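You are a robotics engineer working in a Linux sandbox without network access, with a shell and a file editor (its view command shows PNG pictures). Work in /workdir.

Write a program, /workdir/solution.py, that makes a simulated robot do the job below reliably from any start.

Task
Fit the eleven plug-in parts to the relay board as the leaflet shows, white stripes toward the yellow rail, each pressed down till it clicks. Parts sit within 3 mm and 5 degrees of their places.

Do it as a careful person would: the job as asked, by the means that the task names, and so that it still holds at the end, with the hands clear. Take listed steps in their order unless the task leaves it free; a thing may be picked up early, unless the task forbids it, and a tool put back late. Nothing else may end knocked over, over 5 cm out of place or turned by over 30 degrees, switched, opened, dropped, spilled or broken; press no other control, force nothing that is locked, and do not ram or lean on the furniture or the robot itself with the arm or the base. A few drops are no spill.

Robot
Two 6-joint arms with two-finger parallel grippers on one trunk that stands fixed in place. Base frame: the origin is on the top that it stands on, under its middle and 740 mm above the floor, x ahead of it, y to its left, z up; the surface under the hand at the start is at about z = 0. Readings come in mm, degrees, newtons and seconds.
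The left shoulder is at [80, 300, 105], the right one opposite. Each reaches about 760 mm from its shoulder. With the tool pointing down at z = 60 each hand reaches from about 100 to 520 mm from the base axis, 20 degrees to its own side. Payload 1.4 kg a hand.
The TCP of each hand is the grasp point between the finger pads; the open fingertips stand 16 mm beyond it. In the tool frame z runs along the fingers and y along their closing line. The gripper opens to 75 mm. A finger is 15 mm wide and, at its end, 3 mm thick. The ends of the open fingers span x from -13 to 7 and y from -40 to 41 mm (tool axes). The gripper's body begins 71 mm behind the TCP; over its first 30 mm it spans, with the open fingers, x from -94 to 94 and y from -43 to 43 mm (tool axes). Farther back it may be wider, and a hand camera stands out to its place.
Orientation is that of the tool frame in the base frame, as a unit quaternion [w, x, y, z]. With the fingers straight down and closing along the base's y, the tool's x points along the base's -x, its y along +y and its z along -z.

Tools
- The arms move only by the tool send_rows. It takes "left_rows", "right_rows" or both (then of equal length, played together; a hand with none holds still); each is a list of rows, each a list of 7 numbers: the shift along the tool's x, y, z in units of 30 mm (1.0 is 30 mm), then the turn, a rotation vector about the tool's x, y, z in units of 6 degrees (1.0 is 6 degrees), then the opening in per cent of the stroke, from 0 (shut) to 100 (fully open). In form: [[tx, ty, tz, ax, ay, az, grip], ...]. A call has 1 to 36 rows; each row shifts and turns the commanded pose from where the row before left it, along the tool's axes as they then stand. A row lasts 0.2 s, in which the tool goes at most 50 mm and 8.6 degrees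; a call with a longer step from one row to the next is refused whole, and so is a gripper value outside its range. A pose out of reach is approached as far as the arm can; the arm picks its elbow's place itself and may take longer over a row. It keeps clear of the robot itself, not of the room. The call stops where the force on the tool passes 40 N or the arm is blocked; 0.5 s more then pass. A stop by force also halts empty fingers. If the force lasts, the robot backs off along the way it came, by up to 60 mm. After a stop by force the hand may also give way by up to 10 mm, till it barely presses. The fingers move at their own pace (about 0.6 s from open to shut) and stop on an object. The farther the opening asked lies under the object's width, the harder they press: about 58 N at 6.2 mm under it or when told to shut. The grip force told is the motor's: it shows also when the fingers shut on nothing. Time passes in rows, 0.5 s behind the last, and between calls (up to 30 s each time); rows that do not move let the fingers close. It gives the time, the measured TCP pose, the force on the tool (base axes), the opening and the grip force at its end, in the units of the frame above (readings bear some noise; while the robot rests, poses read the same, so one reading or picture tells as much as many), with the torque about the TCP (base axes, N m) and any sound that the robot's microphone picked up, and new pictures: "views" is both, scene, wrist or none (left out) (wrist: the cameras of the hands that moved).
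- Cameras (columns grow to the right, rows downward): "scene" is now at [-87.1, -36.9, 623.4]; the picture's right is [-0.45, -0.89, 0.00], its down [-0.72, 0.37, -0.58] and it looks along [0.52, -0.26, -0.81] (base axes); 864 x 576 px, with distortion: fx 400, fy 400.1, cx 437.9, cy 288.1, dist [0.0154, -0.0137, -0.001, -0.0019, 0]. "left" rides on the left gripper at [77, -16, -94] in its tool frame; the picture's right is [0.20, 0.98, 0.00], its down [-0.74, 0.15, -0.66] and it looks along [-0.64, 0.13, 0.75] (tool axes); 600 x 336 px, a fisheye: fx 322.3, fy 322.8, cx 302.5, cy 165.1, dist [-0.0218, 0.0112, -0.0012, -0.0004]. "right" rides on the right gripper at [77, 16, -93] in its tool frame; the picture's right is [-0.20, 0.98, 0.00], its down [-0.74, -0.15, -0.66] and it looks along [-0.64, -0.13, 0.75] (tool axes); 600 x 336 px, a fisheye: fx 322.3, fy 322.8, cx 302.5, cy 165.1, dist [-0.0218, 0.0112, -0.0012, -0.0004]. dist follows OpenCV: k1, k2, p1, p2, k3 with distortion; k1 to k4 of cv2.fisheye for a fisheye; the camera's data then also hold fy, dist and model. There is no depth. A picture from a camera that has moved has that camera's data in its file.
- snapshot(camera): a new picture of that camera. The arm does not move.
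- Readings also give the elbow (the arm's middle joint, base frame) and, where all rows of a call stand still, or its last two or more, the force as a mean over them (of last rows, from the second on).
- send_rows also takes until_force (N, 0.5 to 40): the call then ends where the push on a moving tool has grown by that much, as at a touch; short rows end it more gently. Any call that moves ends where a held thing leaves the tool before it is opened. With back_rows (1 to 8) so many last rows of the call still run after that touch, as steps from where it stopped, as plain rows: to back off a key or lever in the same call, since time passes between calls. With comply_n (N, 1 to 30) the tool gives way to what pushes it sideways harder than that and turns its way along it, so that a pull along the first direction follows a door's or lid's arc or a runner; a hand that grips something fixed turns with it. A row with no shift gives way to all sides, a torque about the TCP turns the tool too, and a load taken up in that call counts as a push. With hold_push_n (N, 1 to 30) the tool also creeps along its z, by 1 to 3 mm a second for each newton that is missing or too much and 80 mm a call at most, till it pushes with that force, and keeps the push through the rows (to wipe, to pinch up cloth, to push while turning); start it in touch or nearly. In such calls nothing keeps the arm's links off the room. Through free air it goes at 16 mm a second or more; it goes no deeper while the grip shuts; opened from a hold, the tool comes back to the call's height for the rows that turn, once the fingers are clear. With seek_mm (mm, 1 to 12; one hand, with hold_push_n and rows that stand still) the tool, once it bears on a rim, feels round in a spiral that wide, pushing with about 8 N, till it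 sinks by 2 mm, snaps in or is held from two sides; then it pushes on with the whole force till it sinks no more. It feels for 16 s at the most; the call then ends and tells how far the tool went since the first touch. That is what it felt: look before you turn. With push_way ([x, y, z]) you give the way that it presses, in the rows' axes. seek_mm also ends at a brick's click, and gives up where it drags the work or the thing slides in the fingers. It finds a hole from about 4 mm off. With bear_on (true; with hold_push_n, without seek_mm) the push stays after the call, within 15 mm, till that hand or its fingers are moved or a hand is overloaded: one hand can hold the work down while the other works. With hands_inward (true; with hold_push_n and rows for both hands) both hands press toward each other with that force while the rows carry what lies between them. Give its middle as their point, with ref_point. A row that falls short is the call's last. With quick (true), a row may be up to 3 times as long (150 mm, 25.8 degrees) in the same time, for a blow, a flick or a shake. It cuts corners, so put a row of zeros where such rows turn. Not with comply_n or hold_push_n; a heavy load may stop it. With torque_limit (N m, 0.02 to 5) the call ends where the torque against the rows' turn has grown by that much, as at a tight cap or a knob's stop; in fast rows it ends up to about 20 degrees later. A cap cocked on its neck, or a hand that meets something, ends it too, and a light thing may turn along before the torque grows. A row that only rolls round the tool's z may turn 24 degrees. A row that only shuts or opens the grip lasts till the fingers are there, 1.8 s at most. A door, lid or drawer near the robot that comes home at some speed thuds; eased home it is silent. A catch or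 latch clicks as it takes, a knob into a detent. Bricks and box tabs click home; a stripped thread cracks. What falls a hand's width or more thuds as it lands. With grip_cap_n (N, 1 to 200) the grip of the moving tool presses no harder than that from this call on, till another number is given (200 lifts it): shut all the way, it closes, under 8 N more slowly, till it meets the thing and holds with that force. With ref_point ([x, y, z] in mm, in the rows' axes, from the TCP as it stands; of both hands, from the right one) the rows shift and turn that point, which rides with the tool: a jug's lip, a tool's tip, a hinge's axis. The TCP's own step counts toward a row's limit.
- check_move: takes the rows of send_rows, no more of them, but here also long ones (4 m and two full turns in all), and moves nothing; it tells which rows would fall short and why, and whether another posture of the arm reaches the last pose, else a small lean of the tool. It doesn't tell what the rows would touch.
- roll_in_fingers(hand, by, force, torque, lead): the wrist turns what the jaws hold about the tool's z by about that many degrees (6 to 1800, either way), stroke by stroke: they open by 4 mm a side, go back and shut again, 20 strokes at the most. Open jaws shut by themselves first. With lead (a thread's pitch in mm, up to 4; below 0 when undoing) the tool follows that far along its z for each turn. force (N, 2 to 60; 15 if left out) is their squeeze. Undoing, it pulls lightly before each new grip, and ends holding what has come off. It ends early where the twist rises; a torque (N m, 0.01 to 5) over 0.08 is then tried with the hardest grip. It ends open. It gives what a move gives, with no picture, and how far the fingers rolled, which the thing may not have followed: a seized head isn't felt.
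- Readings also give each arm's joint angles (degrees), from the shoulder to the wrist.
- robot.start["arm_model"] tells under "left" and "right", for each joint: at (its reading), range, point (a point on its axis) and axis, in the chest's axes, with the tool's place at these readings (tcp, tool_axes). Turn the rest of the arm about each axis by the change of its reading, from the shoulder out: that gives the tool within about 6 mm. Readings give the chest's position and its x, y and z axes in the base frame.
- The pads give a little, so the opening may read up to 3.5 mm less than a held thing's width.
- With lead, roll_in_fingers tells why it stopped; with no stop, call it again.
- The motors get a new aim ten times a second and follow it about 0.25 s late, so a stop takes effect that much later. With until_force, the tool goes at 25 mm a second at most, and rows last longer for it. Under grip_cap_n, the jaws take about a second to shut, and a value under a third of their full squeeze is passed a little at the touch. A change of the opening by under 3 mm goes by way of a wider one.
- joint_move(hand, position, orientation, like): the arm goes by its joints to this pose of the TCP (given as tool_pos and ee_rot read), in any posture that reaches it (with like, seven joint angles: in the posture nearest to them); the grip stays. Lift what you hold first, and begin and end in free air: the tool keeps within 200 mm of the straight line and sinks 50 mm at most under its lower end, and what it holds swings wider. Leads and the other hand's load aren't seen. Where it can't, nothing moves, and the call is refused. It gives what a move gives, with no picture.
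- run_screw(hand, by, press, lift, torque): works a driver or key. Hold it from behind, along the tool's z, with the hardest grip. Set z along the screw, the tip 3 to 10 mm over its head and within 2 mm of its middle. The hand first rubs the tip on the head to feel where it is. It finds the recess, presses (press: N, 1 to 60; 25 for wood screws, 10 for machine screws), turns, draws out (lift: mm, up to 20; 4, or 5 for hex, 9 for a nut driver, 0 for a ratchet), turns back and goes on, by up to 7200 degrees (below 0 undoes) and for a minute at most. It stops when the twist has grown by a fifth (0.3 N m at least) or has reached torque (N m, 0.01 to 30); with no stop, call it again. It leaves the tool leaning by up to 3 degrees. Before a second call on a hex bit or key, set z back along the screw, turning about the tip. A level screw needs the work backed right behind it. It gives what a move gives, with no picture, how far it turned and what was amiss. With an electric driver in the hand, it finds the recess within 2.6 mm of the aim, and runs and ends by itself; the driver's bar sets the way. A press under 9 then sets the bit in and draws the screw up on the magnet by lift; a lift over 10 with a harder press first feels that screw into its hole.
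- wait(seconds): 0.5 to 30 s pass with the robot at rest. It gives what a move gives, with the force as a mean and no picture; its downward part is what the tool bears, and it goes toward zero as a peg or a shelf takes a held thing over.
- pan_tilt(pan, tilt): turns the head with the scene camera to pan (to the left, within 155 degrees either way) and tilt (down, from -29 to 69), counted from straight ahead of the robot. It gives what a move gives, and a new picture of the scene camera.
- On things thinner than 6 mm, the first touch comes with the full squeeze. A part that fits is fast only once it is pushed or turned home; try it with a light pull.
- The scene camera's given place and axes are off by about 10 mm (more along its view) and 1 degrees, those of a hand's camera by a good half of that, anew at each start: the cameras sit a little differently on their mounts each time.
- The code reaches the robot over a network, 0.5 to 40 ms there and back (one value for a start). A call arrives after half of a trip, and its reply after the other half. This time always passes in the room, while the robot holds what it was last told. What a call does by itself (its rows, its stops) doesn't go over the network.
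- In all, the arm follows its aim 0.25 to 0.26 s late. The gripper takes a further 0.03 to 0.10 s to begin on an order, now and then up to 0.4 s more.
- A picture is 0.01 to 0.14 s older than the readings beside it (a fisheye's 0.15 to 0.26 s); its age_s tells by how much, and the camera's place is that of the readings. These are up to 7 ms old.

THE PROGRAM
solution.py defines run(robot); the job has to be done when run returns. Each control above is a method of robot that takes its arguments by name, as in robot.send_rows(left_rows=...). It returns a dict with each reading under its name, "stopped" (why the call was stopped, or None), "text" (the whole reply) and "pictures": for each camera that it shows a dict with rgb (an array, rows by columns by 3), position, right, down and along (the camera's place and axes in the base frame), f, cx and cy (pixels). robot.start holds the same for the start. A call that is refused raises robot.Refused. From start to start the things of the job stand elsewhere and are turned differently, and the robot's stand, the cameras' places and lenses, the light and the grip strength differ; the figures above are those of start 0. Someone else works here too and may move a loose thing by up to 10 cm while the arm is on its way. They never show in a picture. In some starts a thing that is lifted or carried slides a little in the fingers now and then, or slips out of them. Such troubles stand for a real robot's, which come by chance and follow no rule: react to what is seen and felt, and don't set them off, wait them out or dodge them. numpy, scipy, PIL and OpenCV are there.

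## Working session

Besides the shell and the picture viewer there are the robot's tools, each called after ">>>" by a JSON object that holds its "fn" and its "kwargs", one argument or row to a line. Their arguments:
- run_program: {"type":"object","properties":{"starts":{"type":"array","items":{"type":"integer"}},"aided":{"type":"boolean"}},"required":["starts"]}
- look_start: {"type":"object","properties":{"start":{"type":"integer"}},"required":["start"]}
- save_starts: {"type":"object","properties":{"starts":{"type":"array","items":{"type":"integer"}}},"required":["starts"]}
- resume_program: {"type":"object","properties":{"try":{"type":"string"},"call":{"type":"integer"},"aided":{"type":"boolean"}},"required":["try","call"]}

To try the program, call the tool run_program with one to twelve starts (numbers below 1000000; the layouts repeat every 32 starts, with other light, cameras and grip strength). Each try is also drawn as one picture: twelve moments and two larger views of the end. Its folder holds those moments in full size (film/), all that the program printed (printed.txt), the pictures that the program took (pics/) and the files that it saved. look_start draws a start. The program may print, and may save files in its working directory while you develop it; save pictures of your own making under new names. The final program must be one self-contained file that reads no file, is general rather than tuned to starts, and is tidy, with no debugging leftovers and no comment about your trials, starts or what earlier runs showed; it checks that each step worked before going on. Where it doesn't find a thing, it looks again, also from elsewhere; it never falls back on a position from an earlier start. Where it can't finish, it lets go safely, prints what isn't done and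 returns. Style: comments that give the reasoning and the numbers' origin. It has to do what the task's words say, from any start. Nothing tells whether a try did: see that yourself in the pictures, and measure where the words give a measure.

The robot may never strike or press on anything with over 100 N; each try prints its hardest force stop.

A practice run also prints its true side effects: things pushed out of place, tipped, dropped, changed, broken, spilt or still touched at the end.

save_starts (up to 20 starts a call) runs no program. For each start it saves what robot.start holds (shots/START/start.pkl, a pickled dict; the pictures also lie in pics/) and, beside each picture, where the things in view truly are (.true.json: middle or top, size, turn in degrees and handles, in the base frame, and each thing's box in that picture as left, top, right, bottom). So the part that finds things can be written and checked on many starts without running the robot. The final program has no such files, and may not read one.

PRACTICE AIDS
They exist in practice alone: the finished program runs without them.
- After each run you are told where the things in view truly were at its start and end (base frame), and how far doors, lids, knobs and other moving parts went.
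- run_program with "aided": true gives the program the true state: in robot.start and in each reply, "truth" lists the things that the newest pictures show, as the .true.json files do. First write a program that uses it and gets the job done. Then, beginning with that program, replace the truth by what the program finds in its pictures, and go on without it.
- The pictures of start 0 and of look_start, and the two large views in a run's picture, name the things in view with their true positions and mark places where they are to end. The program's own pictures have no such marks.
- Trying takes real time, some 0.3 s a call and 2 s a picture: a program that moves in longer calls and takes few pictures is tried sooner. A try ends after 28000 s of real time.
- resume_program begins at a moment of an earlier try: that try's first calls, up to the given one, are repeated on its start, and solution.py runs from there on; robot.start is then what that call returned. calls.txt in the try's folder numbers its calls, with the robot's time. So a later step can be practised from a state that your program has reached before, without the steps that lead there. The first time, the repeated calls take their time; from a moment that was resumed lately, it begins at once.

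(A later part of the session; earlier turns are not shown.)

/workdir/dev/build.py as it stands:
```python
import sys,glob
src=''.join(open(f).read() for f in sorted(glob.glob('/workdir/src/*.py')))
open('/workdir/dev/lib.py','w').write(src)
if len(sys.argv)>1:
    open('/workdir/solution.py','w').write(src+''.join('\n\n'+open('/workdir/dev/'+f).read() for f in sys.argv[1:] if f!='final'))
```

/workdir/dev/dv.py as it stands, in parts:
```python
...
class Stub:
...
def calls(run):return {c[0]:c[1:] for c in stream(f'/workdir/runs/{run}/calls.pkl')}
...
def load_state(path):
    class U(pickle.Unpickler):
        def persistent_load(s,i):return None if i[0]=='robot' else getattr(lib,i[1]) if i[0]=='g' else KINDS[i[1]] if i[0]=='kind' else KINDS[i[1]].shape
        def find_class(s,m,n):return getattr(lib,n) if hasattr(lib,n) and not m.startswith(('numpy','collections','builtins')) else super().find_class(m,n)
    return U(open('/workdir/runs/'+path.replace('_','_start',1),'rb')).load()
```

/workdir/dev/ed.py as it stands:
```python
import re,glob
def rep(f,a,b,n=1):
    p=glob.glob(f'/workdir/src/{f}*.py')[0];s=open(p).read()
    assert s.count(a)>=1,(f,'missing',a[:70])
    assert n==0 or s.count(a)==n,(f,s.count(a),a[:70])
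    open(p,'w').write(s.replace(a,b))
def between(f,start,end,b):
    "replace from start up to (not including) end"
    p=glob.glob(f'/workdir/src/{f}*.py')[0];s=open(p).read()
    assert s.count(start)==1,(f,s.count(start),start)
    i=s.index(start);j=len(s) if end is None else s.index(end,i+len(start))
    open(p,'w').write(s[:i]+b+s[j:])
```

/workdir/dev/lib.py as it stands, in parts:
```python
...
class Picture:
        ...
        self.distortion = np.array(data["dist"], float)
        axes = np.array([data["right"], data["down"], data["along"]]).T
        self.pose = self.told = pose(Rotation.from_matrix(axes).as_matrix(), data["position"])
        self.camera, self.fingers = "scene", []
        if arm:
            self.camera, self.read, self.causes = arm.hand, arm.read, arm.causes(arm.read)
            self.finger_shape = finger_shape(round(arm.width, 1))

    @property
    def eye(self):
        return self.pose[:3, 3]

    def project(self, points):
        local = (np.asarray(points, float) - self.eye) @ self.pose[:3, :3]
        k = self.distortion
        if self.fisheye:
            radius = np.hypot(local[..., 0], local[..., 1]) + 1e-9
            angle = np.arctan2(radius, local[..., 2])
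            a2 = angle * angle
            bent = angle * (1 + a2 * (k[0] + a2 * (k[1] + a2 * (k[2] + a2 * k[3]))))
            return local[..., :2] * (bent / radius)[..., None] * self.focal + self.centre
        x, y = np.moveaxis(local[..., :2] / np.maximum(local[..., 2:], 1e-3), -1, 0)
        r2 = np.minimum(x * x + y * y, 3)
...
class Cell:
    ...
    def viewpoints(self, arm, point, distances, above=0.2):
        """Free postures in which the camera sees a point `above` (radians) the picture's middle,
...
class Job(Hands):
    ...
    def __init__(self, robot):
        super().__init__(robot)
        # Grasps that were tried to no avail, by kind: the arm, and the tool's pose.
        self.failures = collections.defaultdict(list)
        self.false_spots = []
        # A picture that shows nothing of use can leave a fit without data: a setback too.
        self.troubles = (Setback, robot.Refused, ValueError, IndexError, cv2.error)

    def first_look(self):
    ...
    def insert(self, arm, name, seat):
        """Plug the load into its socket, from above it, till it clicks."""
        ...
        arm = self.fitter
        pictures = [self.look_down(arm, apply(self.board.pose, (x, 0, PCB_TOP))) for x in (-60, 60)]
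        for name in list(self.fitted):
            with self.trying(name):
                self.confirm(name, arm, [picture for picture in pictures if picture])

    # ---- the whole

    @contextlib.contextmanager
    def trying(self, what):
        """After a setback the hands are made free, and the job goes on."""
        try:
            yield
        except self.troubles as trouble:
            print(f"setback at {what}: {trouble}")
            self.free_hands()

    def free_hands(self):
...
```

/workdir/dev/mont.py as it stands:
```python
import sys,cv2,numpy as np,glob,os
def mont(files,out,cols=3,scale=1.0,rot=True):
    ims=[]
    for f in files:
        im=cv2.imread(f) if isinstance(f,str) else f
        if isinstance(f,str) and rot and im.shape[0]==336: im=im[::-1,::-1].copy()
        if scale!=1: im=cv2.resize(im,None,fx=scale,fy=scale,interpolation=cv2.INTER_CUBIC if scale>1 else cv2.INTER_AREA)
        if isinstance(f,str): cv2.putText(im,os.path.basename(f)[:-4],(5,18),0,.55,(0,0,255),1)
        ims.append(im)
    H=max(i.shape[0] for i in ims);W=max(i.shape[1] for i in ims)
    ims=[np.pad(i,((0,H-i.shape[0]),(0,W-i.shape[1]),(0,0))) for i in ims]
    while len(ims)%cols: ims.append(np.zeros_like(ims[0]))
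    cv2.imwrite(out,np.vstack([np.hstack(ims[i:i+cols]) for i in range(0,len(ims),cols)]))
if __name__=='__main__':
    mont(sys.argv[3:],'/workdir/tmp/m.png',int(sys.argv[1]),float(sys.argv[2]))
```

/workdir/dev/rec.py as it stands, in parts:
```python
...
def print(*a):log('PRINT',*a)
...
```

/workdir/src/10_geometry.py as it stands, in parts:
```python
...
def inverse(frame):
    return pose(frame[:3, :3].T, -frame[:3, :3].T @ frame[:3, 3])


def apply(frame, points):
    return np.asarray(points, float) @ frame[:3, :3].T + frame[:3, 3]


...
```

```bash
cd /workdir; grep -n "== K1" runs/021_start0/log.txt | head -2; awk '/== F2/{f=1} f' runs/021_start0/log.txt | cut -c1-210 | head -60
```

```text
74:== K1 call 346 pic 74 t 640 cpu 101
161:== K1 call 506 pic 74 t 822 cpu 221
== F2 call 250 pic 53 t 445 cpu 54
inspect 55 yellow [ 389.7 -457.8   16. ] -> yellow fuse [ 385.3 -441.8   11.3] yaw -94 tilt 84 | true yellow fu [386.0, -443.0, 9.0] 86.0 88
inspect 57 green [ 345.7 -451.2   16. ] -> 3-way terminal block [ 345.7 -440.    13.7] yaw -149 tilt 0 | true three-way [344.0, -440.0, 17.0] -149.0 0
  recheck 58 [ 1.6  0.4 -0.1 -0.2  0.2  0.4] 0.95/0.76/705 yellow fuse [ 386.7 -441.4   10.9] yaw -93 tilt 85 | true yellow fu [386.0, -443.0, 9.0] 86.0 88
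  picked 270 right rough width 27.1 of 30.0 [ 4.1  3.4 13.9] [ 0.   1.  -0.1]
  approach 275 short 4.3 [-0.8 -1.6  4.8]
  aside 277 [ 172.6 -115.3    4.2]
inspect 60 yellow [ 172.6 -115.3    4.2] -> yellow fuse [ 163.8 -106.6    4.3] yaw -49 tilt 88 | true yellow fu [164.0, -107.0, 5.0] -49.0 88
  recheck 61 [ 0.8  0.3  0.8  0.5 -0.7 -0.3] 0.94/0.80/854 yellow fuse [ 164.5 -106.3    5.1] yaw -49 tilt 89 | true yellow fu [164.0, -107.0, 5.0] -49.0 88
  picked 290 right  width 27.8 of 30.0 [-0.  -2.  14.2] [-0.  -1.  -0.3]
  load 62 True [-0.4  0.2 -0.2 -0.3 -0.7  0.6] 0.92/0.67/704 0.92/0.67/702
  load 63 True [ 0.1 -0.  -0.1  0.  -0.   0. ] -0.02/0.67/106 0.60/0.53/251
  approach 300 short 6.2 [-0.8 -1.2  7. ]
 X 304 64 recheck the yellow fuse is not where it was 0.32/0.58/355
 X 304 64 set_down the yellow fuse is not where it was 0.32/0.58/355
PRINT setback at F2: the yellow fuse is not where it was
look round 67 gre(332,-737) blu(243,-114) ora(369,124) ora(397,131) blu(532,-560) yel(20,-580) blu(566,-581) 1 0
inspect 69 yellow [  20.  -580.1   12. ] -> yellow fuse [  20.6 -584.5    4.5] yaw -89 tilt 88 | true yellow fu [20.0, -585.0, 5.0] 91.0 88
  recheck 70 [-0.6  0.8  1.5 -0.1 -0.1 -0.2] 0.55/0.65/587 yellow fuse [  20.1 -583.7    6. ] yaw -89 tilt 88 | true yellow fu [20.0, -585.0, 5.0] 91.0 88
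  picked 322 right  width 29.2 of 30.0 [ 0.   0.  20.2] [ 0.   0.8 -0.6]
  load 71 True [ 1.   0.3 -0.1 -0.1 -1.8  0.5] 0.39/0.78/466 0.39/0.80/469
  load 72 True [-0.2  0.2  0.3 -0.2 -0.6 -0.1] 0.92/0.61/821 0.93/0.61/821
  load 73 True [-0.  -0.5 -0.1 -0.4 -0.3  0.1] 0.92/0.71/847 0.88/0.53/789
  push 339 yellow fuse True 3:5.6 o3:4.7 7:-0.3 12:-3.4 17:-5.8! end [-4.6  0.  -6.1  0.1  1.5 -0.2] F [ 4.  -0.3  8.8] z [ 0.8 -0.  -0.6]
  seated 74 yellow fuse False 0.51/0.22/411 0.51/0.22/411
 X 346 74 inspect the right arm did not arrive: None 0.51/0.22/411
== K1 call 346 pic 74 t 640 cpu 101
inspect 74 blue [ 243.6 -115.    12. ] -> None
 X 346 74 inspect the right arm cannot be drawn back 0.51/0.22/411
PRINT setback at K1: the right arm cannot be drawn back
inspect 74 blue [ 532.2 -560.8   12. ] -> None
inspect 74 blue [ 567. -582.   12.] -> None
 X 350 74 look_round the right arm cannot be drawn back 0.51/0.22/411
PRINT setback at K1: the right arm cannot be drawn back
 X 354 74 look_round the right arm cannot be drawn back 0.51/0.22/411
PRINT setback at K1: the right arm cannot be drawn back
 X 358 74 look_round the right arm cannot be drawn back 0.51/0.22/411
PRINT setback at K1: the right arm cannot be drawn back
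 X 362 74 look_round the right arm cannot be drawn back 0.51/0.22/411
PRINT setback at K1: the right arm cannot be drawn back
 X 366 74 look_round the right arm cannot be drawn back 0.51/0.22/411
PRINT setback at K1: the right arm cannot be drawn back
 X 370 74 look_round the right arm cannot be drawn back 0.51/0.22/411
PRINT setback at K1: the right arm cannot be drawn back
 X 374 74 look_round the right arm cannot be drawn back 0.51/0.22/411
PRINT setback at K1: the right arm cannot be drawn back
 X 378 74 look_round the right arm cannot be drawn back 0.51/0.22/411
PRINT setback at K1: the right arm cannot be drawn back
 X 382 74 look_round the right arm cannot be drawn back 0.51/0.22/411
PRINT setback at K1: the right arm cannot be drawn back
== K2 call 386 pic 74 t 683 cpu 113
PRINT setback at K2: no way to get at the orange relay
inspect 74 orange [ 480.1 -145.7   18.9] -> None
 X 390 74 inspect the right arm cannot be drawn back 0.51/0.22/411
PRINT setback at K2: the right arm cannot be drawn back
 X 394 74 inspect the right arm cannot be drawn back 0.51/0.22/411
PRINT setback at K2: the right arm cannot be drawn back
 X 398 74 inspect the right arm cannot be drawn back 0.51/0.22/411
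PRINT setback at K2: the right arm cannot be drawn back
 X 402 74 inspect the right arm cannot be drawn back 0.51/0.22/411
```

```bash
cd /workdir; grep -h "seated" runs/021_*/log.txt | awk '{print}' | cut -c1-100 | sort -k3,3 -s | awk '{printf "%s %s%s %s %s %s; ", $2,$3,substr($4,1,1),$(NF-2),$(NF-1),$NF} END{print ""}' | fold -w 4000
```

```text
191 3-wayt False -0.19/0.19/-15 0.14/0.43/30; 280 3-wayt True 1.00/0.64/124 -1.02/0.35/-46; 175 3-wayt True 1.00/0.85/200 -0.28/0.25/-24; 272 3-wayt True 1.00/0.69/89 -0.99/0.34/-46; 134 3-wayt True 1.00/0.61/178 0.03/0.20/6; 226 3-wayt True 1.00/0.67/143 -0.07/0.40/3; 161 3-wayt True 1.00/0.86/204 -0.28/0.25/-24; 175 3-wayt True 1.00/0.52/104 -0.42/0.30/-18; 112 3-wayt True 1.00/0.64/179 0.08/0.24/12; 128 3-wayt True 1.00/0.56/154 -0.44/0.35/-19; 252 4-wayt False 0.60/0.27/208 0.67/0.16/242; 280 4-wayt True 1.00/0.84/111 -1.00/0.29/-48; 244 4-wayt True 1.00/0.84/291 -0.39/0.27/-32; 272 4-wayt True 1.00/0.81/106 -0.95/0.32/-45; 181 4-wayt True 1.00/0.85/289 -0.46/0.24/-41; 226 4-wayt True 1.00/0.85/123 -1.01/0.38/-47; 173 4-wayt True 1.00/0.85/287 -0.20/0.31/-12; 175 4-wayt True 1.00/0.82/116 -0.94/0.35/-44; 126 4-wayt True 1.00/0.78/241 -0.94/0.20/-90; 128 4-wayt True 0.47/0.71/27 -0.37/0.39/-17; 278 6-wayt True 1.00/0.72/348 -0.86/0.20/-80; 280 6-wayt True 1.00/0.84/354 -1.61/0.41/-125; 270 6-wayt True 1.00/0.41/317 -0.37/0.19/-32; 272 6-wayt False 1.00/0.79/372 -1.30/0.36/-99; 222 6-wayt False 0.38/0.18/112 1.00/0.47/317; 226 6-wayt True 1.00/0.86/366 -1.57/0.42/-120; 168 6-wayt True 1.00/0.86/436 -0.80/0.22/-81; 175 6-wayt False 1.00/0.84/375 -1.51/0.37/-119; 117 6-wayt True 1.00/0.60/224 -0.87/0.24/-81; 128 6-wayt True 1.00/0.80/282 -1.30/0.45/-85; 163 bluer True 0.92/0.90/1130 0.43/0.72/623; 184 bluer True 0.86/0.66/1042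 0.44/0.56/599; 280 bluer True 0.85/0.91/557 0.39/0.74/303; 280 bluer True 0.96/0.96/482 0.25/0.37/139; 135 bluer True 0.96/0.93/1210 0.43/0.74/638; 160 bluer True 0.66/0.67/969 0.34/0.45/533; 272 bluer True 0.87/0.91/547 0.46/0.77/333; 272 bluer True 0.93/0.97/472 0.22/0.61/155; 101 bluer True 0.87/0.66/1074 0.48/0.46/618; 129 bluer True 0.95/0.86/1141 0.42/0.69/594; 226 bluer True 0.84/0.87/562 0.38/0.67/296; 226 bluer True 1.00/0.95/504 0.29/0.72/199; 78 bluer True 0.82/0.67/1033 0.45/0.48/601; 175 bluer True 0.79/0.88/533 0.34/0.66/271; 72 bluer True 0.91/0.94/1146 0.37/0.69/558; 103 bluer True 0.79/0.57/1051 0.54/0.40/721; 128 bluer True 0.78/0.82/522 0.30/0.65/251; 128 bluer True 0.87/0.88/648 0.22/0.58/227; 33 buzzerT True 1.00/0.66/796 0.51/0.36/360; 28 buzzerT True 0.86/0.65/614 0.35/0.13/256; 280 buzzerT True 0.96/0.63/322 0.24/0.12/78; 34 buzzerT True 0.70/0.44/472 0.26/0.19/201; 272 buzzerT True 0.62/0.57/222 0.18/0.07/55; 53 buzzerT True 0.97/0.82/866 0.36/0.38/327; 226 buzzerT True 0.97/0.70/330 0.17/0.37/79; 31 buzzerT True 0.78/0.82/775 0.20/0.17/191; 175 buzzerT True 0.73/0.78/270 0.19/0.31/79; 29 buzzerT True 0.82/0.71/734 0.11/0.24/132; 128 buzzerT True 0.99/0.70/333 0.16/0.38/75; "solution.py", line3 3002, in shows_seated; "solution.py", line2 2780, in shows_seated; "solution.py", line3 3002, in shows_seated; "solution.py", line2 2780, in shows_seated; "solution.py", line3 3002, in shows_seated; "solution.py", line2 2780, in shows_seated; "solution.py", line3 3002, in shows_seated; "solution.py", line2 2780, in shows_seated; 172 oranger True 0.92/0.82/1232 0.49/0.60/712; 177 oranger True 0.89/0.87/1265 0.54/0.64/804; 280 oranger True 1.00/0.93/621 0.50/0.80/358; 280 oranger True 1.00/0.90/818 0.51/0.70/458; 146 oranger True 0.98/0.92/1203 0.49/0.67/655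; 153 oranger True 0.89/0.77/576 0.61/0.32/360; 272 oranger True 0.99/0.91/616 0.50/0.75/355; 272 oranger True 1.00/0.86/906 0.53/0.61/510; 108 oranger True 1.00/0.92/1337 0.56/0.73/816; 118 oranger True 1.00/0.87/1206 0.49/0.69/654; 226 oranger True 1.00/0.90/612 0.49/0.70/338; 226 oranger True 1.00/0.96/835 0.53/0.70/469; 83 oranger True 0.89/0.78/1234 0.52/0.54/757; 92 oranger True 1.00/0.91/1251 0.47/0.63/627; 175 oranger True 0.99/0.92/633 0.51/0.77/375; 175 oranger True 1.00/0.90/941 0.54/0.67/544; 81 oranger True 1.00/0.94/1212 0.46/0.71/617; 88 oranger True 0.95/0.93/1267 0.53/0.70/764; 128 oranger True 1.00/0.91/627 0.51/0.72/361; 128 oranger True 1.00/0.94/1008 0.54/0.76/593; not poppeda and self.shows_seated(part, pictures):; n
ot poppeda and self.shows_seated(part, pictures):; not poppeda and self.shows_seated(part, pictures):; not poppeda and self.shows_seated(part, pictures):; 41 processorm True 0.87/0.70/949 0.37/0.16/371; 84 processorm True 0.78/0.74/1254 0.43/0.59/779; 280 processorm True 0.89/0.80/614 0.50/0.41/333; 44 processorm True 0.77/0.70/1254 0.42/0.56/750; 272 processorm True 0.85/0.79/595 0.46/0.40/314; 64 processorm True 0.78/0.72/1283 0.38/0.56/705; 226 processorm True 0.88/0.77/604 0.50/0.41/338; 40 processorm True 0.77/0.69/1240 0.46/0.57/802; 175 processorm True 0.85/0.76/590 0.47/0.41/323; 36 processorm True 0.80/0.73/1264 0.48/0.50/766; 128 processorm True 0.86/0.78/649 0.47/0.47/350; seated',ps[-1].no,part.kind.name,r,*GS[-2:]);return r r=_ss(self,part,ps);log(' seated',ps[-1].no,part.kind.name,r,*GS[-2:]);return r; seated',ps[-1].no,part.kind.name,r,*GS[-2:]);return r r=_ss(self,part,ps);log(' seated',ps[-1].no,part.kind.name,r,*GS[-2:]);return r; seated',ps[-1].no,part.kind.name,r,*GS[-2:]);return r r=_ss(self,part,ps);log(' seated',ps[-1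].no,part.kind.name,r,*GS[-2:]);return r; seated',ps[-1].no,part.kind.name,r,*GS[-2:]);return r r=_ss(self,part,ps);log(' seated',ps[-1].no,part.kind.name,r,*GS[-2:]);return r; 53 redf True 0.80/0.87/462 0.80/0.88/462; 97 redf True 0.57/0.73/607 0.57/0.73/606; 280 redf True 0.91/0.83/454 0.91/0.82/455; 55 redf True 0.62/0.69/642 0.62/0.69/643; 272 redf True 0.89/0.71/434 0.89/0.71/434; 75 redf True 0.66/0.81/699 0.66/0.81/699; 226 redf True 0.91/0.79/446 0.91/0.79/446; 60 redf True 0.61/0.70/641 0.61/0.70/641; 175 redf True 0.89/0.80/451 0.89/0.79/451; 45 redf True 0.66/0.71/676 0.66/0.71/676; 128 redf True 0.90/0.79/432 0.90/0.79/432; 74 yellowf False 0.51/0.22/411 0.51/0.22/411; 287 yellowf True 0.65/0.73/312 0.65/0.72/313; 92 yellowf True 0.66/0.77/689 0.66/0.77/690; 226 yellowf True 0.97/0.78/459 0.97/0.78/459; 73 yellowf True 0.62/0.69/655 0.63/0.68/654; 175 yellowf True 0.97/0.81/477 0.97/0.81/477; 65 yellowf True 0.64/0.56/622 0.64/0.56/621; 128 yellowf True 0.96/0.85/448 0.96/0.85/448; 
```

```bash
cd /workdir; export OMP_NUM_THREADS=1 OPENBLAS_NUM_THREADS=1; python3 - <<'E'
import sys;sys.path.insert(0,'/workdir/dev')
from dv import *
C=calls('021_start0')
for n in range(338,352):
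    name,k,r=C[n]
    rows=np.array(k.get('right_rows',[[0]*7]))
    print(n,name,len(rows),rows[:,:6].sum(0).round(1),r['right_tool_pos'],r['right_joint angles'],r['right_ft_force'],r.get('heard',''),[ (q,str(v)[:260]) for q,v in r.items() if 'out of' in q or q=='stopped' and v])
E
SC=0.7 python3 dev/see.py 021_0:72-74
```

```text
338 send_rows 2 [ 1.2 -0.1 -0.1  0.   1.2 -0.2] [312.0, -271.1, 54.6] [11.8, -38.9, 0.0, 158.7, 9.8, 99.4, 5.6] [1.7, 0.3, 11.2]  []
339 send_rows 2 [ 1.2 -0.1 -0.1  0.   1.2 -0.2] [312.0, -270.9, 52.2] [11.8, -38.3, 0.0, 158.9, 9.4, 99.5, 5.9] [4.0, -0.3, 8.8] snap [('right hand out of reach, approached as far as the arm can', "row 1 (row 1: the arm would meet the robot's body; short by 25.0 mm and 5.0 degrees)")]
340 send_rows 1 [0. 0. 0. 0. 0. 0.] [294.9, -271.1, 35.9] [11.8, -38.1, 0.0, 159.7, 13.3, 98.4, 6.0] [-0.1, -0.8, 11.5]  []
341 send_rows 4 [-1.  -0.  -0.9  0.   0.  -0. ] [289.4, -273.0, 36.9] [11.7, -38.2, 0.0, 158.2, 17.0, 98.4, 5.9] [1.7, 0.5, 3.1]  [('right hand out of reach, approached as far as the arm can', "row 2 (row 2: the arm would meet the robot's body; short by 13.0 mm and 0.0 degrees)")]
342 wait 1 [0 0 0 0 0 0] [289.5, -273.0, 36.9] [11.7, -38.2, 0.0, 158.2, 17.0, 98.4, 5.9] [2.2, 1.0, 2.8]  []Traceback (most recent call last):
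  File "<stdin>", line 7, in <module>
KeyError: 'right_tool_pos'
```

```bash
cd /workdir; export OMP_NUM_THREADS=1 OPENBLAS_NUM_THREADS=1; python3 - <<'E'
import sys;sys.path.insert(0,'/workdir/dev')
from dv import *
C=calls('021_start0')
for n in [335,336,337,338,339,341]+list(range(344,352)):
    name,k,r=C[n]
    rows=np.array(k.get('right_rows',[[0]*7]))
    print(n,name,len(rows),rows[0,:6].round(2),r['right_tool_pos'],r['right_joint angles'],r['right_ft_force'],r.get('heard',''),[ str(v)[:160] for q,v in r.items() if 'out of' in q or q=='stopped' and v])
print(C[339][2]['text'])
E
```

```text
335 send_rows 3 [ 0.77 -0.05  0.01 -0.    0.7  -0.12] [315.3, -271.9, 63.5] [11.7, -39.4, 0.0, 157.4, 10.6, 99.8, 5.4] [1.3, 1.2, 3.1]  []
336 send_rows 14 [-0.33  0.14  0.02 -0.18 -0.35  0.09] [315.6, -271.9, 62.6] [11.5, -39.3, 0.0, 157.6, 10.4, 99.5, 5.3] [2.3, 0.9, 1.4]  []
337 send_rows 2 [ 1.11 -0.06  0.05  0.02  1.   -0.16] [314.2, -271.9, 57.6] [11.5, -38.7, 0.0, 158.2, 9.8, 99.5, 5.4] [-0.9, 1.7, 8.9]  []
338 send_rows 2 [ 1.17 -0.08 -0.08  0.04  1.21 -0.18] [312.0, -271.1, 54.6] [11.8, -38.9, 0.0, 158.7, 9.8, 99.4, 5.6] [1.7, 0.3, 11.2]  []
339 send_rows 2 [ 1.15 -0.07 -0.07  0.04  1.21 -0.17] [312.0, -270.9, 52.2] [11.8, -38.3, 0.0, 158.9, 9.4, 99.5, 5.9] [4.0, -0.3, 8.8] snap ["row 1 (row 1: the arm would meet the robot's body; short by 25.0 mm and 5.0 degrees)"]
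341 send_rows 4 [-0.32 -0.01 -0.3   0.    0.   -0.  ] [289.4, -273.0, 36.9] [11.7, -38.2, 0.0, 158.2, 17.0, 98.4, 5.9] [1.7, 0.5, 3.1]  ["row 2 (row 2: the arm would meet the robot's body; short by 13.0 mm and 0.0 degrees)"]
344 send_rows 20 [-0. -0.  0.  0. -0.  0.] [287.8, -287.6, 39.9] [11.0, -38.6, 0.0, 157.6, 18.8, 102.2, 5.3] [-1.1, -2.5, 8.2]  ["row 2 (row 2: the arm would meet the robot's body; short by 6.0 mm and 6.0 degrees)"]
345 send_rows 20 [ 0.  0.  0. -0. -0.  0.] [287.8, -287.6, 39.9] [11.0, -38.6, 0.0, 157.6, 18.8, 102.2, 5.3] [-1.1, -2.8, 7.9]  ["row 2 (row 2: the arm would meet the robot's body; short by 6.0 mm and 6.0 degrees)"]
346 send_rows 20 [ 0.  0.  0. -0. -0.  0.] [287.8, -287.6, 39.9] [11.0, -38.6, 0.0, 157.6, 18.8, 102.2, 5.3] [-1.2, -2.9, 8.2]  ["row 2 (row 2: the arm would meet the robot's body; short by 6.0 mm and 6.0 degrees)"]
347 send_rows 4 [-0.31 -0.01 -0.32 -0.    0.    0.  ] [287.8, -287.6, 39.9] [10.9, -38.6, 0.0, 157.6, 18.8, 102.2, 5.3] [-0.8, -2.8, 8.1]  ["row 1 (row 1: the arm would meet the robot's body; short by 13.0 mm and 0.0 degrees)"]
348 send_rows 4 [-0.31 -0.01 -0.32 -0.    0.    0.  ] [287.8, -287.6, 39.9] [10.9, -38.6, 0.0, 157.6, 18.8, 102.2, 5.3] [-0.2, -1.9, 7.9]  ["row 1 (row 1: the arm would meet the robot's body; short by 13.0 mm and 0.0 degrees)"]
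349 send_rows 4 [-0.31 -0.01 -0.32 -0.    0.    0.  ] [287.8, -287.6, 39.9] [10.9, -38.6, 0.0, 157.6, 18.8, 102.2, 5.3] [-0.7, -2.8, 8.6]  ["row 1 (row 1: the arm would meet the robot's body; short by 13.0 mm and 0.0 degrees)"]
350 send_rows 4 [-0.31 -0.01 -0.32 -0.    0.    0.  ] [287.8, -287.6, 39.9] [10.9, -38.6, 0.0, 157.6, 18.8, 102.2, 5.3] [-1.0, -3.1, 8.5]  ["row 1 (row 1: the arm would meet the robot's body; short by 13.0 mm and 0.0 degrees)"]
351 send_rows 4 [-0.31 -0.01 -0.32 -0.    0.    0.  ] [287.8, -287.6, 39.9] [10.9, -38.6, 0.0, 157.5, 18.8, 102.2, 5.3] [-0.3, -3.6, 9.1]  ["row 1 (row 1: the arm would meet the robot's body; short by 13.0 mm and 0.0 degrees)"]
clock: 631.0
left_tool_pos: [336.3, 246.5, 663.5]
left_ee_rot: [0.874, 0.034, 0.478, -0.086]
left_ft_force: [0.6, 0.4, 0.7]
left_moment: [0.0, -0.02, 0.01]
left_width: 74.8
left_gripper_force: 0.1
left_joint angles: [12.3, -20.3, 0.0, 64.5, 13.0, 92.3, 0.1]
left_elbow: [-9.1, 313.9, 351.1]
right_tool_pos: [312.0, -270.9, 52.2]
right_ee_rot: [0.428, -0.012, 0.904, -0.01]
right_ft_force: [4.0, -0.3, 8.8]
right_moment: [-0.01, -0.21, -0.05]
right_width: 29.2
right_gripper_force: 58.1
right_joint angles: [11.8, -38.3, 0.0, 158.9, 9.4, 99.5, 5.9]
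right_elbow: [-82.3, -328.0, 312.7]
right hand out of reach, approached as far as the arm can: row 1 (row 1: the arm would meet the robot's body; short by 25.0 mm and 5.0 degrees)
right joints allow a turn about the tool's z of: [100.0, 0.0]
chest position: [-0.1, -0.2, 104.9]
chest axes: [[1.0, 0.0, 0.0001], [0.0, 1.0, -0.0001], [-0.0001, 0.0001, 1.0]]
head pan, tilt: [-65.9, 39.3]
heard: snap
```

View /workdir/runs/021_start0/film.png

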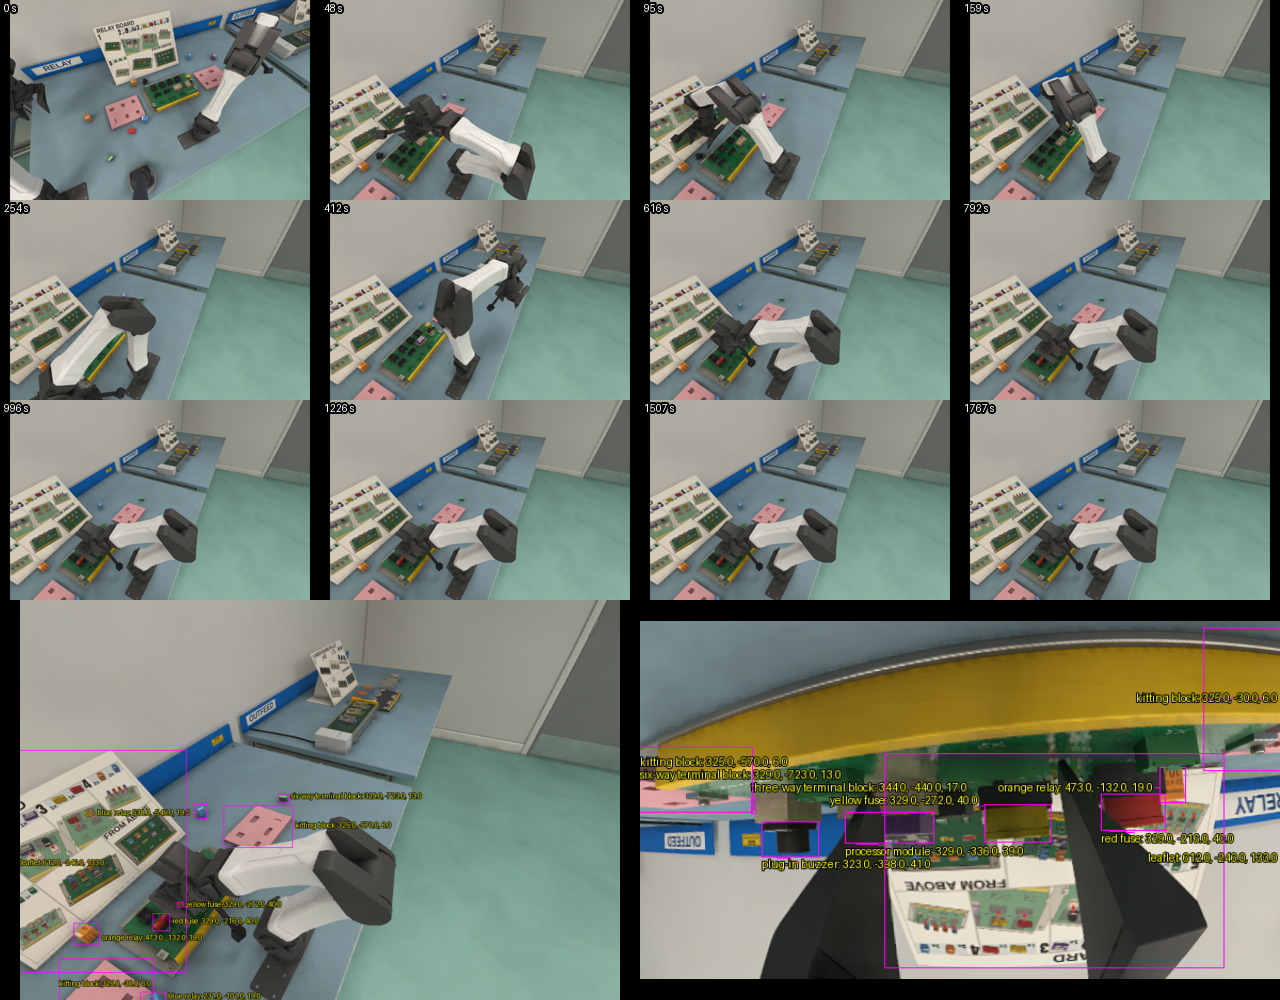

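```bash
cd /workdir; awk '/== F2/{f=1} /== K1/{f=0} f' runs/021_start21/log.txt | cut -c1-190 | head -32; echo; awk '/== K4/{f=1} /== X1/{f=0} f' runs/021_start29/log.txt | cut -c1-190 | head -40; cat runs/021_*/log.txt | grep "^  push" | sed 's/ end.*//' | awk '{k=$3 $4; n=$NF; sub(/:.*/,"",n); c[k" "n]++} END{for(x in c) print x, c[x]}' | sort | tr '\n' ';'
```

```text
== F2 call 239 pic 55 t 505 cpu 107
inspect 56 yellow [ 794.3 -323.8   12. ] -> None
look round 59 ora(292,218) blu(86,84) ora(413,-1) gre(559,-281) yel(788,-328) blu(380,-309) blu(408,-326) gre(432,-422) gre(232,-307) 2 0
inspect 60 yellow [ 788.1 -328.3   12. ] -> None
inspect 70 yellow [ 796.8 -333.3   12. ] -> None
inspect 77 yellow [ 794.7 -332.5   12. ] -> None
inspect 80 yellow [ 794.2 -327.7   12. ] -> None
inspect 92 yellow [ 795.1 -328.8   12. ] -> None
PRINT no yellow fuse is to be found
== F2 call 354 pic 92 t 774 cpu 141
look round 95 ora(291,218) blu(86,84) ora(413,-1) gre(559,-282) yel(788,-328) blu(381,-308) blu(408,-326) gre(432,-422) gre(233,-307) 2 0
inspect 96 yellow [ 788.1 -328.8   12. ] -> None
inspect 106 yellow [ 797.6 -335.6   12. ] -> None
inspect 112 yellow [ 794.9 -331.4   12. ] -> None
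inspect 118 yellow [ 794.3 -330.6   12. ] -> None
inspect 125 yellow [ 794.8 -332.1   12. ] -> None
PRINT no yellow fuse is to be found
== F2 call 1239 pic 274 t 2880 cpu 803
inspect 277 yellow [ 486.2 -142.4   36. ] -> None
inspect 278 yellow [ 788.3 -335.2   12. ] -> None
look round 281 yel(788,-328) yel(449,-109) 2 0
inspect 287 yellow [ 449.5 -109.8   36. ] -> None
inspect 288 yellow [ 788.3 -328.5   12. ] -> None
inspect 296 yellow [ 484.5 -148.5   36. ] -> None
inspect 310 yellow [ 477.8 -154.5   36. ] -> None
inspect 314 yellow [ 794.1 -331.2   12. ] -> None
inspect 318 yellow [ 487.6 -141.5   36. ] -> None
inspect 320 yellow [ 794.1 -328.8   12. ] -> None
inspect 322 yellow [ 793.9 -323.4   12. ] -> None
inspect 326 yellow [ 793.6 -334.3   12. ] -> None
inspect 330 yellow [ 793.4 -329.5   12. ] -> None
PRINT no yellow fuse is to be found

== K4 call 398 pic 92 t 709 cpu 108
inspect 92 blue [ 803.7 -386.2   12. ] -> None
look round 95 blu(797,-392) gre(316,-293) 2 0
inspect 95 blue [ 797.7 -392.3   12. ] -> None
inspect 112 blue [ 802.3 -384.5   12. ] -> None
inspect 119 blue [ 802.5 -390.    12. ] -> None
PRINT no blue relay is to be found
== K4 call 499 pic 124 t 982 cpu 147
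look round 127 blu(797,-392) gre(316,-292) 2 0
inspect 127 blue [ 797.9 -392.2   12. ] -> None
inspect 144 blue [ 802.7 -382.8   12. ] -> None
inspect 151 blue [ 803.7 -389.1   12. ] -> None
PRINT no blue relay is to be found
== K4 call 702 pic 177 t 1413 cpu 213
look round 180 yel(456,-116) blu(798,-391) 2 0
inspect 180 blue [ 798.1 -392.    12. ] -> None
inspect 182 blue [ 802.1 -384.9   12. ] -> None
inspect 197 blue [ 798.3 -388.5   12. ] -> None
inspect 206 blue [ 804.1 -386.9   12. ] -> None
PRINT no blue relay is to be found
== K4 call 800 pic 208 t 1672 cpu 254
look round 211 yel(456,-116) blu(798,-392) 2 0
inspect 211 blue [ 798.3 -392.4   12. ] -> None
inspect 213 blue [ 803.1 -386.7   12. ] -> None
inspect 228 blue [ 803.  -388.5   12. ] -> None
inspect 229 blue [ 799.4 -389.3   12. ] -> None
PRINT no blue relay is to be found
PRINT not fitted: K4 (blue relay)
== end cpu 290
3-wayterminal 7 5;4-wayterminal 7 2;4-wayterminal o3 3;6-wayterminal 12 1;6-wayterminal 7 3;6-wayterminal o3 2;bluerelay 17 8;bluerelay 22 1;buzzerFalse 12 6;buzzerTrue 7 6;orangerelay 17 10;processormodule 17 5;processormodule 22 1;redfuse 12 4;redfuse 17 2;yellowfuse 12 3;yellowfuse 17 2;
```

```bash
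cd /workdir; export OMP_NUM_THREADS=1 OPENBLAS_NUM_THREADS=1; ls runs/021_start21/state*.pkl runs/021_start29/state*.pkl | tr '\n' ' '; python3 - <<'E'
import sys;sys.path.insert(0,'/workdir/dev')
from dv import *
for st,pt in(('021_21/state239.pkl',(794,-324,12)),('021_29/state398.pkl',(803,-386,12))):
    c=load_state(st)
    c=c[0] if isinstance(c,tuple) else c
    a=c.arms['right'];p=np.array(pt,float)
    print(st,a.base,np.linalg.norm((p-a.base)[:2]),c.wall,apply(inverse(c.board.pose),p),a.errors[0])
    for above in (0.25,0.1,0.0,-0.1):
      for d in (150,185,230,280,340):
        po,to,me=c.viewpoints(a,p,(d,),above)
        print(above,d,len(po),to[:,2].max(initial=0).round(2),end=' | ')
      print()
E
SC=0.7 python3 dev/see.py 021_21:56,60,69-70 021_29:111-112
```

```text
runs/021_start21/state1001.pkl runs/021_start21/state1034.pkl runs/021_start21/state1076.pkl runs/021_start21/state114.pkl runs/021_start21/state1184.pkl runs/021_start21/state1239.pkl runs/021_start21/state1409.pkl runs/021_start21/state173.pkl runs/021_start21/state239.pkl runs/021_start21/state354.pkl runs/021_start21/state36.pkl runs/021_start21/state459.pkl runs/021_start21/state500.pkl runs/021_start21/state560.pkl runs/021_start21/state602.pkl runs/021_start21/state638.pkl runs/021_start21/state696.pkl runs/021_start21/state70.pkl runs/021_start21/state988.pkl runs/021_start29/state131.pkl runs/021_start29/state174.pkl runs/021_start29/state229.pkl runs/021_start29/state293.pkl runs/021_start29/state325.pkl runs/021_start29/state33.pkl runs/021_start29/state353.pkl runs/021_start29/state398.pkl runs/021_start29/state499.pkl runs/021_start29/state598.pkl runs/021_start29/state628.pkl runs/021_start29/state663.pkl runs/021_start29/state702.pkl runs/021_start29/state800.pkl runs/021_start29/state90.pkl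 Traceback (most recent call last):
  File "<stdin>", line 4, in <module>
  File "/workdir/dev/dv.py", line 73, in load_state
    return U(open('/workdir/runs/'+path.replace('_','_start',1),'rb')).load()
           ~~~~~~~~~~~~~~~~~~~~~~~~~~~~~~~~~~~~~~~~~~~~~~~~~~~~~~~~~~~~~~~~^^
  File "/workdir/dev/dv.py", line 72, in find_class
    def find_class(s,m,n):return getattr(lib,n) if hasattr(lib,n) and not m.startswith(('numpy','collections','builtins')) else super().find_class(m,n)
                                                                                                                                ~~~~~~~~~~~~~~~~~~^^^^^
AttributeError: Can't get attribute 'Refused' on <module '__main__' from '<stdin>'>
```

```bash
cd /workdir; export OMP_NUM_THREADS=1 OPENBLAS_NUM_THREADS=1; python3 - <<'E'
import sys;sys.path.insert(0,'dev')
from ed import *
rep('82','''        # A picture that shows nothing of use can leave a fit without data: a setback too.
        self.troubles = (Setback, robot.Refused, ValueError, IndexError, cv2.error)
''','')
rep('82','''    @contextlib.contextmanager
''','''    @property
    def troubles(self):
        """A picture that shows nothing of use can leave a fit without data: a setback too."""
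        return Setback, self.robot.Refused, ValueError, IndexError, cv2.error

    @contextlib.contextmanager
''')
s=open('dev/dv.py').read()
s=s.replace("def find_class(s,m,n):return getattr","def find_class(s,m,n):return ValueError if n=='Refused' else getattr")
open('dev/dv.py','w').write(s)
E
python3 dev/build.py; python3 - <<'E'
import sys;sys.path.insert(0,'/workdir/dev')
from dv import *
for st,pt in(('021_21/state239.pkl',(794,-324,12)),('021_29/state398.pkl',(803,-386,12))):
    c=load_state(st)
    c=c[0] if isinstance(c,tuple) else c
    a=c.arms['right'];p=np.array(pt,float)
    print(st,a.base,np.linalg.norm((p-a.base)[:2]),c.wall,apply(inverse(c.board.pose),p),a.errors[0])
    for above in (0.25,0.1,0.0,-0.1):
      for d in (150,185,230,280,340):
        po,to,me=c.viewpoints(a,p,(d,),above)
        print(above,d,len(po),to[:,2].max(initial=0).round(2),end=' | ')
      print()
E
```

```text
021_21/state239.pkl [  49.24 -292.56   -4.24] 745.4191920770003 440 [357.8  145.66  11.99] [ 0.27  0.86 -0.54 -0.03 -2.93  3.95]
0.25 150 0 0.0 | 0.25 185 0 0.0 | 0.25 230 1 0.8 | 0.25 280 33 0.85 | 0.25 340 47 0.85 | 
0.1 150 0 0.0 | 0.1 185 0 0.0 | 0.1 230 0 0.0 | 0.1 280 10 0.74 | 0.1 340 30 0.76 | 
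0.0 150 0 0.0 | 0.0 185 0 0.0 | 0.0 230 0 0.0 | 0.0 280 8 0.76 | 0.0 340 30 0.76 | 
-0.1 150 0 0.0 | -0.1 185 0 0.0 | -0.1 230 0 0.0 | -0.1 280 6 0.78 | -0.1 340 18 0.79 | 
021_29/state398.pkl [  46.56 -290.13   -3.33] 762.4929206611031 435 [400.22 104.65  11.77] [ 1.62 -0.41  0.06 -2.37  0.09  3.76]
0.25 150 0 0.0 | 0.25 185 0 0.0 | 0.25 230 0 0.0 | 0.25 280 10 0.69 | 0.25 340 38 0.8 | 
0.1 150 0 0.0 | 0.1 185 0 0.0 | 0.1 230 0 0.0 | 0.1 280 7 0.75 | 0.1 340 25 0.75 | 
0.0 150 0 0.0 | 0.0 185 0 0.0 | 0.0 230 0 0.0 | 0.0 280 4 0.77 | 0.0 340 21 0.77 | 
-0.1 150 0 0.0 | -0.1 185 0 0.0 | -0.1 230 0 0.0 | -0.1 280 4 0.79 | -0.1 340 16 0.79 | 
```

View /workdir/tmp/m.png

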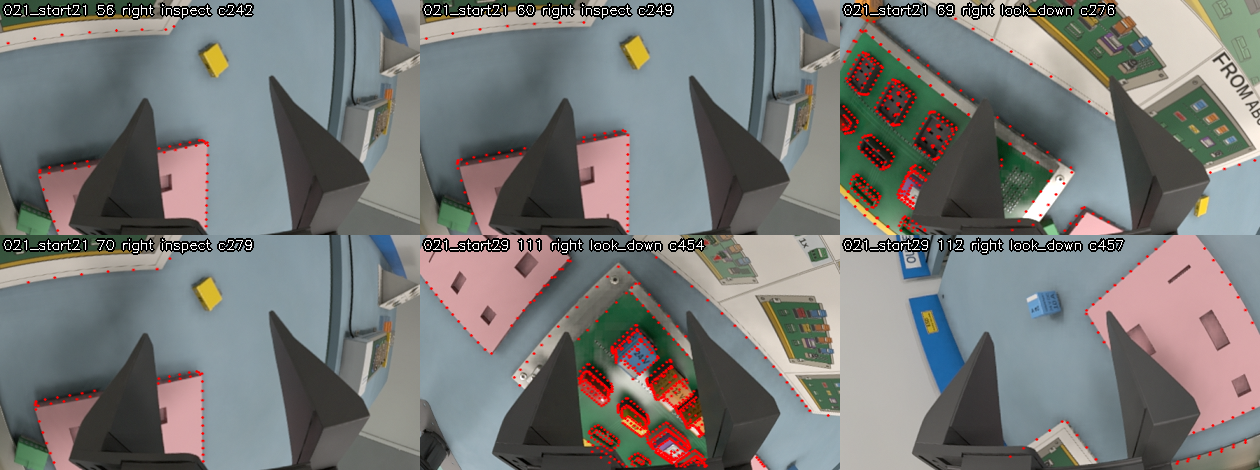

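```bash
cd /workdir; ls dev/*.py | tr '\n' ' '; grep -l "restore(" dev/*.py; tail -n 25 $(grep -l "restore(" dev/exp*.py | tail -1) | cut -c1-200; grep -h -B3 -A3 "buzzer False" runs/021_*/log.txt | grep push | cut -c1-220
```

```text
dev/ba2.py dev/ba_board.py dev/ba_fing.py dev/ba_parts.py dev/base0.py dev/build.py dev/ds.py dev/dv.py dev/ed.py dev/eng0.py dev/exp1.py dev/exp10.py dev/exp11.py dev/exp12.py dev/exp2.py dev/exp3.py dev/exp4.py dev/exp5.py dev/exp6.py dev/exp7.py dev/exp8.py dev/exp9.py dev/fake.py dev/kfit.py dev/lag.py dev/lib.py dev/mont.py dev/plans.py dev/rec.py dev/replay8.py dev/see.py dev/sfit.py dev/sights.py dev/smoke.py dev/exp8.py
dev/rec.py
def trace(c,arm,tag,target):
    log('    ',tag,c.robot.n,twist_between(target,arm.tool,target[:3,3])*K57,'F',arm.force)
def run(robot):
    robot=Rec(robot);c,x=restore(robot,'011_start0/state208.pkl');arm,load,target=x['arm'],x['load'],x['target'];arm.strained=None;arm.take(robot.start)
    pt=load.in_tool[:3,3]
    for off in ((2.5,0),(-2.5,0),(0,2.5),(2,-2),(-1.5,-1.5),(0,-1.2),(1.2,0),(-1.2,0)):
        t=shifted(target,(*off,0));arm.settle(shifted(t,13*UP),.8)
        arm.slide(shifted(t,9*UP),2);T=shifted(t,8*UP)
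        arm.bear([T],[-3*UP],pt,rest=2);trace(c,arm,'touch%s'%(off,),target);z0=arm.tool[2,3]
        for r in (1.5,2.2,3,3.8):
            a=np.radians(np.arange(1,13)*30);F=np.c_[r*np.cos(a),r*np.sin(a),-3+0*a];tr=[]
            for q in range(4):arm.bear([T]*3,F[3*q:3*q+3],pt,rest=0);tr.append((arm.tool-target)[:3,3])
            log('   ',r,*tr)
            if arm.tool[2,3]<z0-1.5:break
        T=arm.tool;T[2,3]=target[2,3]+2
        for F in(5,10,15,20):
            arm.bear([T],[-F*UP],pt,rest=1);trace(c,arm,F,target)
            if arm.reply.get('heard'):break
        arm.relax();trace(c,arm,'relaxed',target)
        if arm.tool[2,3]<target[2,3]+4:
            for F in(8,12,16,20):
                arm.bear([T],[F*UP],pt,rest=0)
                if arm.reply.get('heard'):log('    pop at',F);break
        arm.slide(shifted(target,22*UP),8,rest=1)
  push 75 buzzer False 3:7.3 o3:7.1 7:6.6 12:6.0 o3:7.1 7:6.5 12:6.0 o3:7.1 7:6.3 12:6.1 end [-1.9  0.8  6.   0.1  0.4  0.4] F [ 2.3 -0.7 18.8] z [ 0. -0. -1.]
  push 92 buzzer False 3:8.4 o3:8.2 7:7.4 12:7.0 o3:8.0 7:7.4 12:6.9 o3:7.6 7:7.6 12:7.0 end [-4.1  1.5  6.9  1.3  0.  -0.4] F [ 0.9  1.2 17.3] z [ 0. -0. -1.]
  push 110 buzzer False 3:8.5 o3:8.6 7:7.8 12:7.2 o3:7.7 7:7.4 12:7.1 o3:8.1 7:7.7 12:7.1 end [-0.8  0.9  7.1  0.8  0.  -0.4] F [ 1.2 -0.4 18.5] z [-0.  0. -1.]
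  push 134 buzzer False 3:8.0 o3:8.0 7:7.4 12:6.9 o3:7.7 7:7.2 12:6.4 o3:7.4 7:7.3 12:6.9 end [ 3.5 -1.1  6.9 -0.5 -1.4 -0.1] F [ 2.2  0.  17.2] z [-0.  0. -1.]
  push 154 buzzer False 3:8.0 o3:8.0 7:7.4 12:7.1 o3:7.6 7:7.4 12:6.7 o3:6.0 7:5.6 12:5.1 end [-4.6 -5.   5.2 -1.1 -0.2 -0. ] F [-2.2 -1.5 12.8] z [-0.  0. -1.]
  push 171 buzzer False 3:7.6 o3:7.8 7:7.0 12:6.6 o3:7.5 7:7.1 12:6.7 o3:7.5 7:6.8 12:6.8 end [ 3.8 -1.8  6.9 -0.6 -1.1  0.6] F [-1.5 -0.9 14.8] z [-0.  0. -1.]
```

```bash
cd /workdir; grep -l "buzzer False" runs/021_*/log.txt; awk '/== BZ1/{f=1} /== U1/{f=0} f' runs/021_start18/log.txt | grep -v "^  push" | cut -c1-170 | head -40; awk '/== BZ1/{f=1} /== U1/{f=0} f' runs/021_start29/log.txt | grep -v "^  push" | cut -c1-170 | head -5
```

```text
runs/021_start0/log.txt
runs/021_start26/log.txt
== BZ1 call 36 pic 17 t 95 cpu 11
inspect 19 black [141.   50.5  12. ] -> buzzer [137.9  43.5  17.2] yaw -160 tilt 39 | true plug-in b [138.0, 44.0, 16.0] -160.0 39
  recheck 20 [ 0.5  0.2  0.1  0.3 -0.4 -1. ] 0.86/0.78/862 buzzer [138.4  43.7  17.3] yaw -161 tilt 39 | true plug-in b [138.0, 44.0, 16.0] -160.0 39
  picked 54 right  width 18.5 of 19.5 [-2.  -0.3 22.4] [-0.3 -0.4 -0.9]
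  load 21 True [ 0.6  0.2  1.   0.  -0.4  0. ] 0.87/0.73/790 0.88/0.71/787
  load 22 True [-0.3 -0.3  0.  -0.6  1.3  0.7] 0.75/0.78/699 0.75/0.76/695
  approach 63 short 6.6 [-1.2 -0.9  6.9]
  recheck 23 [-0.6 -0.8  0.2  0.3 -0.3  0.1] 0.79/0.79/824 buzzer [ 265.1 -414.6   15.7] yaw 16 tilt 0 | true plug-in b [265.0, -413.0, 16.0] 18.0 0
  set down 67
  recheck 24 [-0.1  1.  -0.   0.4  0.6  2.1] 0.87/0.61/697 buzzer [ 265.  -413.6   15.6] yaw 19 tilt 1 | true plug-in b [265.0, -413.0, 16.0] 18.0 0
  picked 74 right  width 19.2 of 19.5 [-2.   6.7 20.9] [-0.1  0.2 -1. ]
  load 25 True [-0.9 -0.4 -0.4  0.3  0.7 -0.1] 0.80/0.89/552 0.81/0.89/552
  load 26 True [-0.2  0.   0.2  0.   0.3  0.2] 0.95/0.71/575 0.95/0.70/574
  load 27 True [-0.  -0.  -0.   0.1  0.3 -0.1] 0.96/0.54/534 0.96/0.40/515
  seated 28 buzzer True 0.86/0.65/614 0.35/0.13/256
== BZ1 call 33 pic 17 t 81 cpu 9
calibrated left 5 pic 22 [0. 1. 3. 2. 1.] [-3.4  9.8 -3.4  0.1 -0.7 -1.7] [ 1.6  0.1  0.5  1.3 -0.6  3.2]
inspect 24 black [361.9  90.9  12. ] -> buzzer [366.3  79.4  15.5] yaw 27 tilt 0 | true plug-in b [366.0, 80.0, 16.0] 27.0 0
inspect 26 blue [321.1 150.5  12. ] -> blue relay [311.2 137.6  19. ] yaw -52 tilt 1 | true blue rela [311.0, 138.0, 19.0] -52.0 0
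  recheck 27 [ 0.3 -0.4 -1.1  0.4  0.  -0.1] 1.00/0.90/1090 buzzer [366.8  78.9  14.3] yaw 27 tilt 0 | true plug-in b [366.0, 80.0, 16.0] 27.0 0
```

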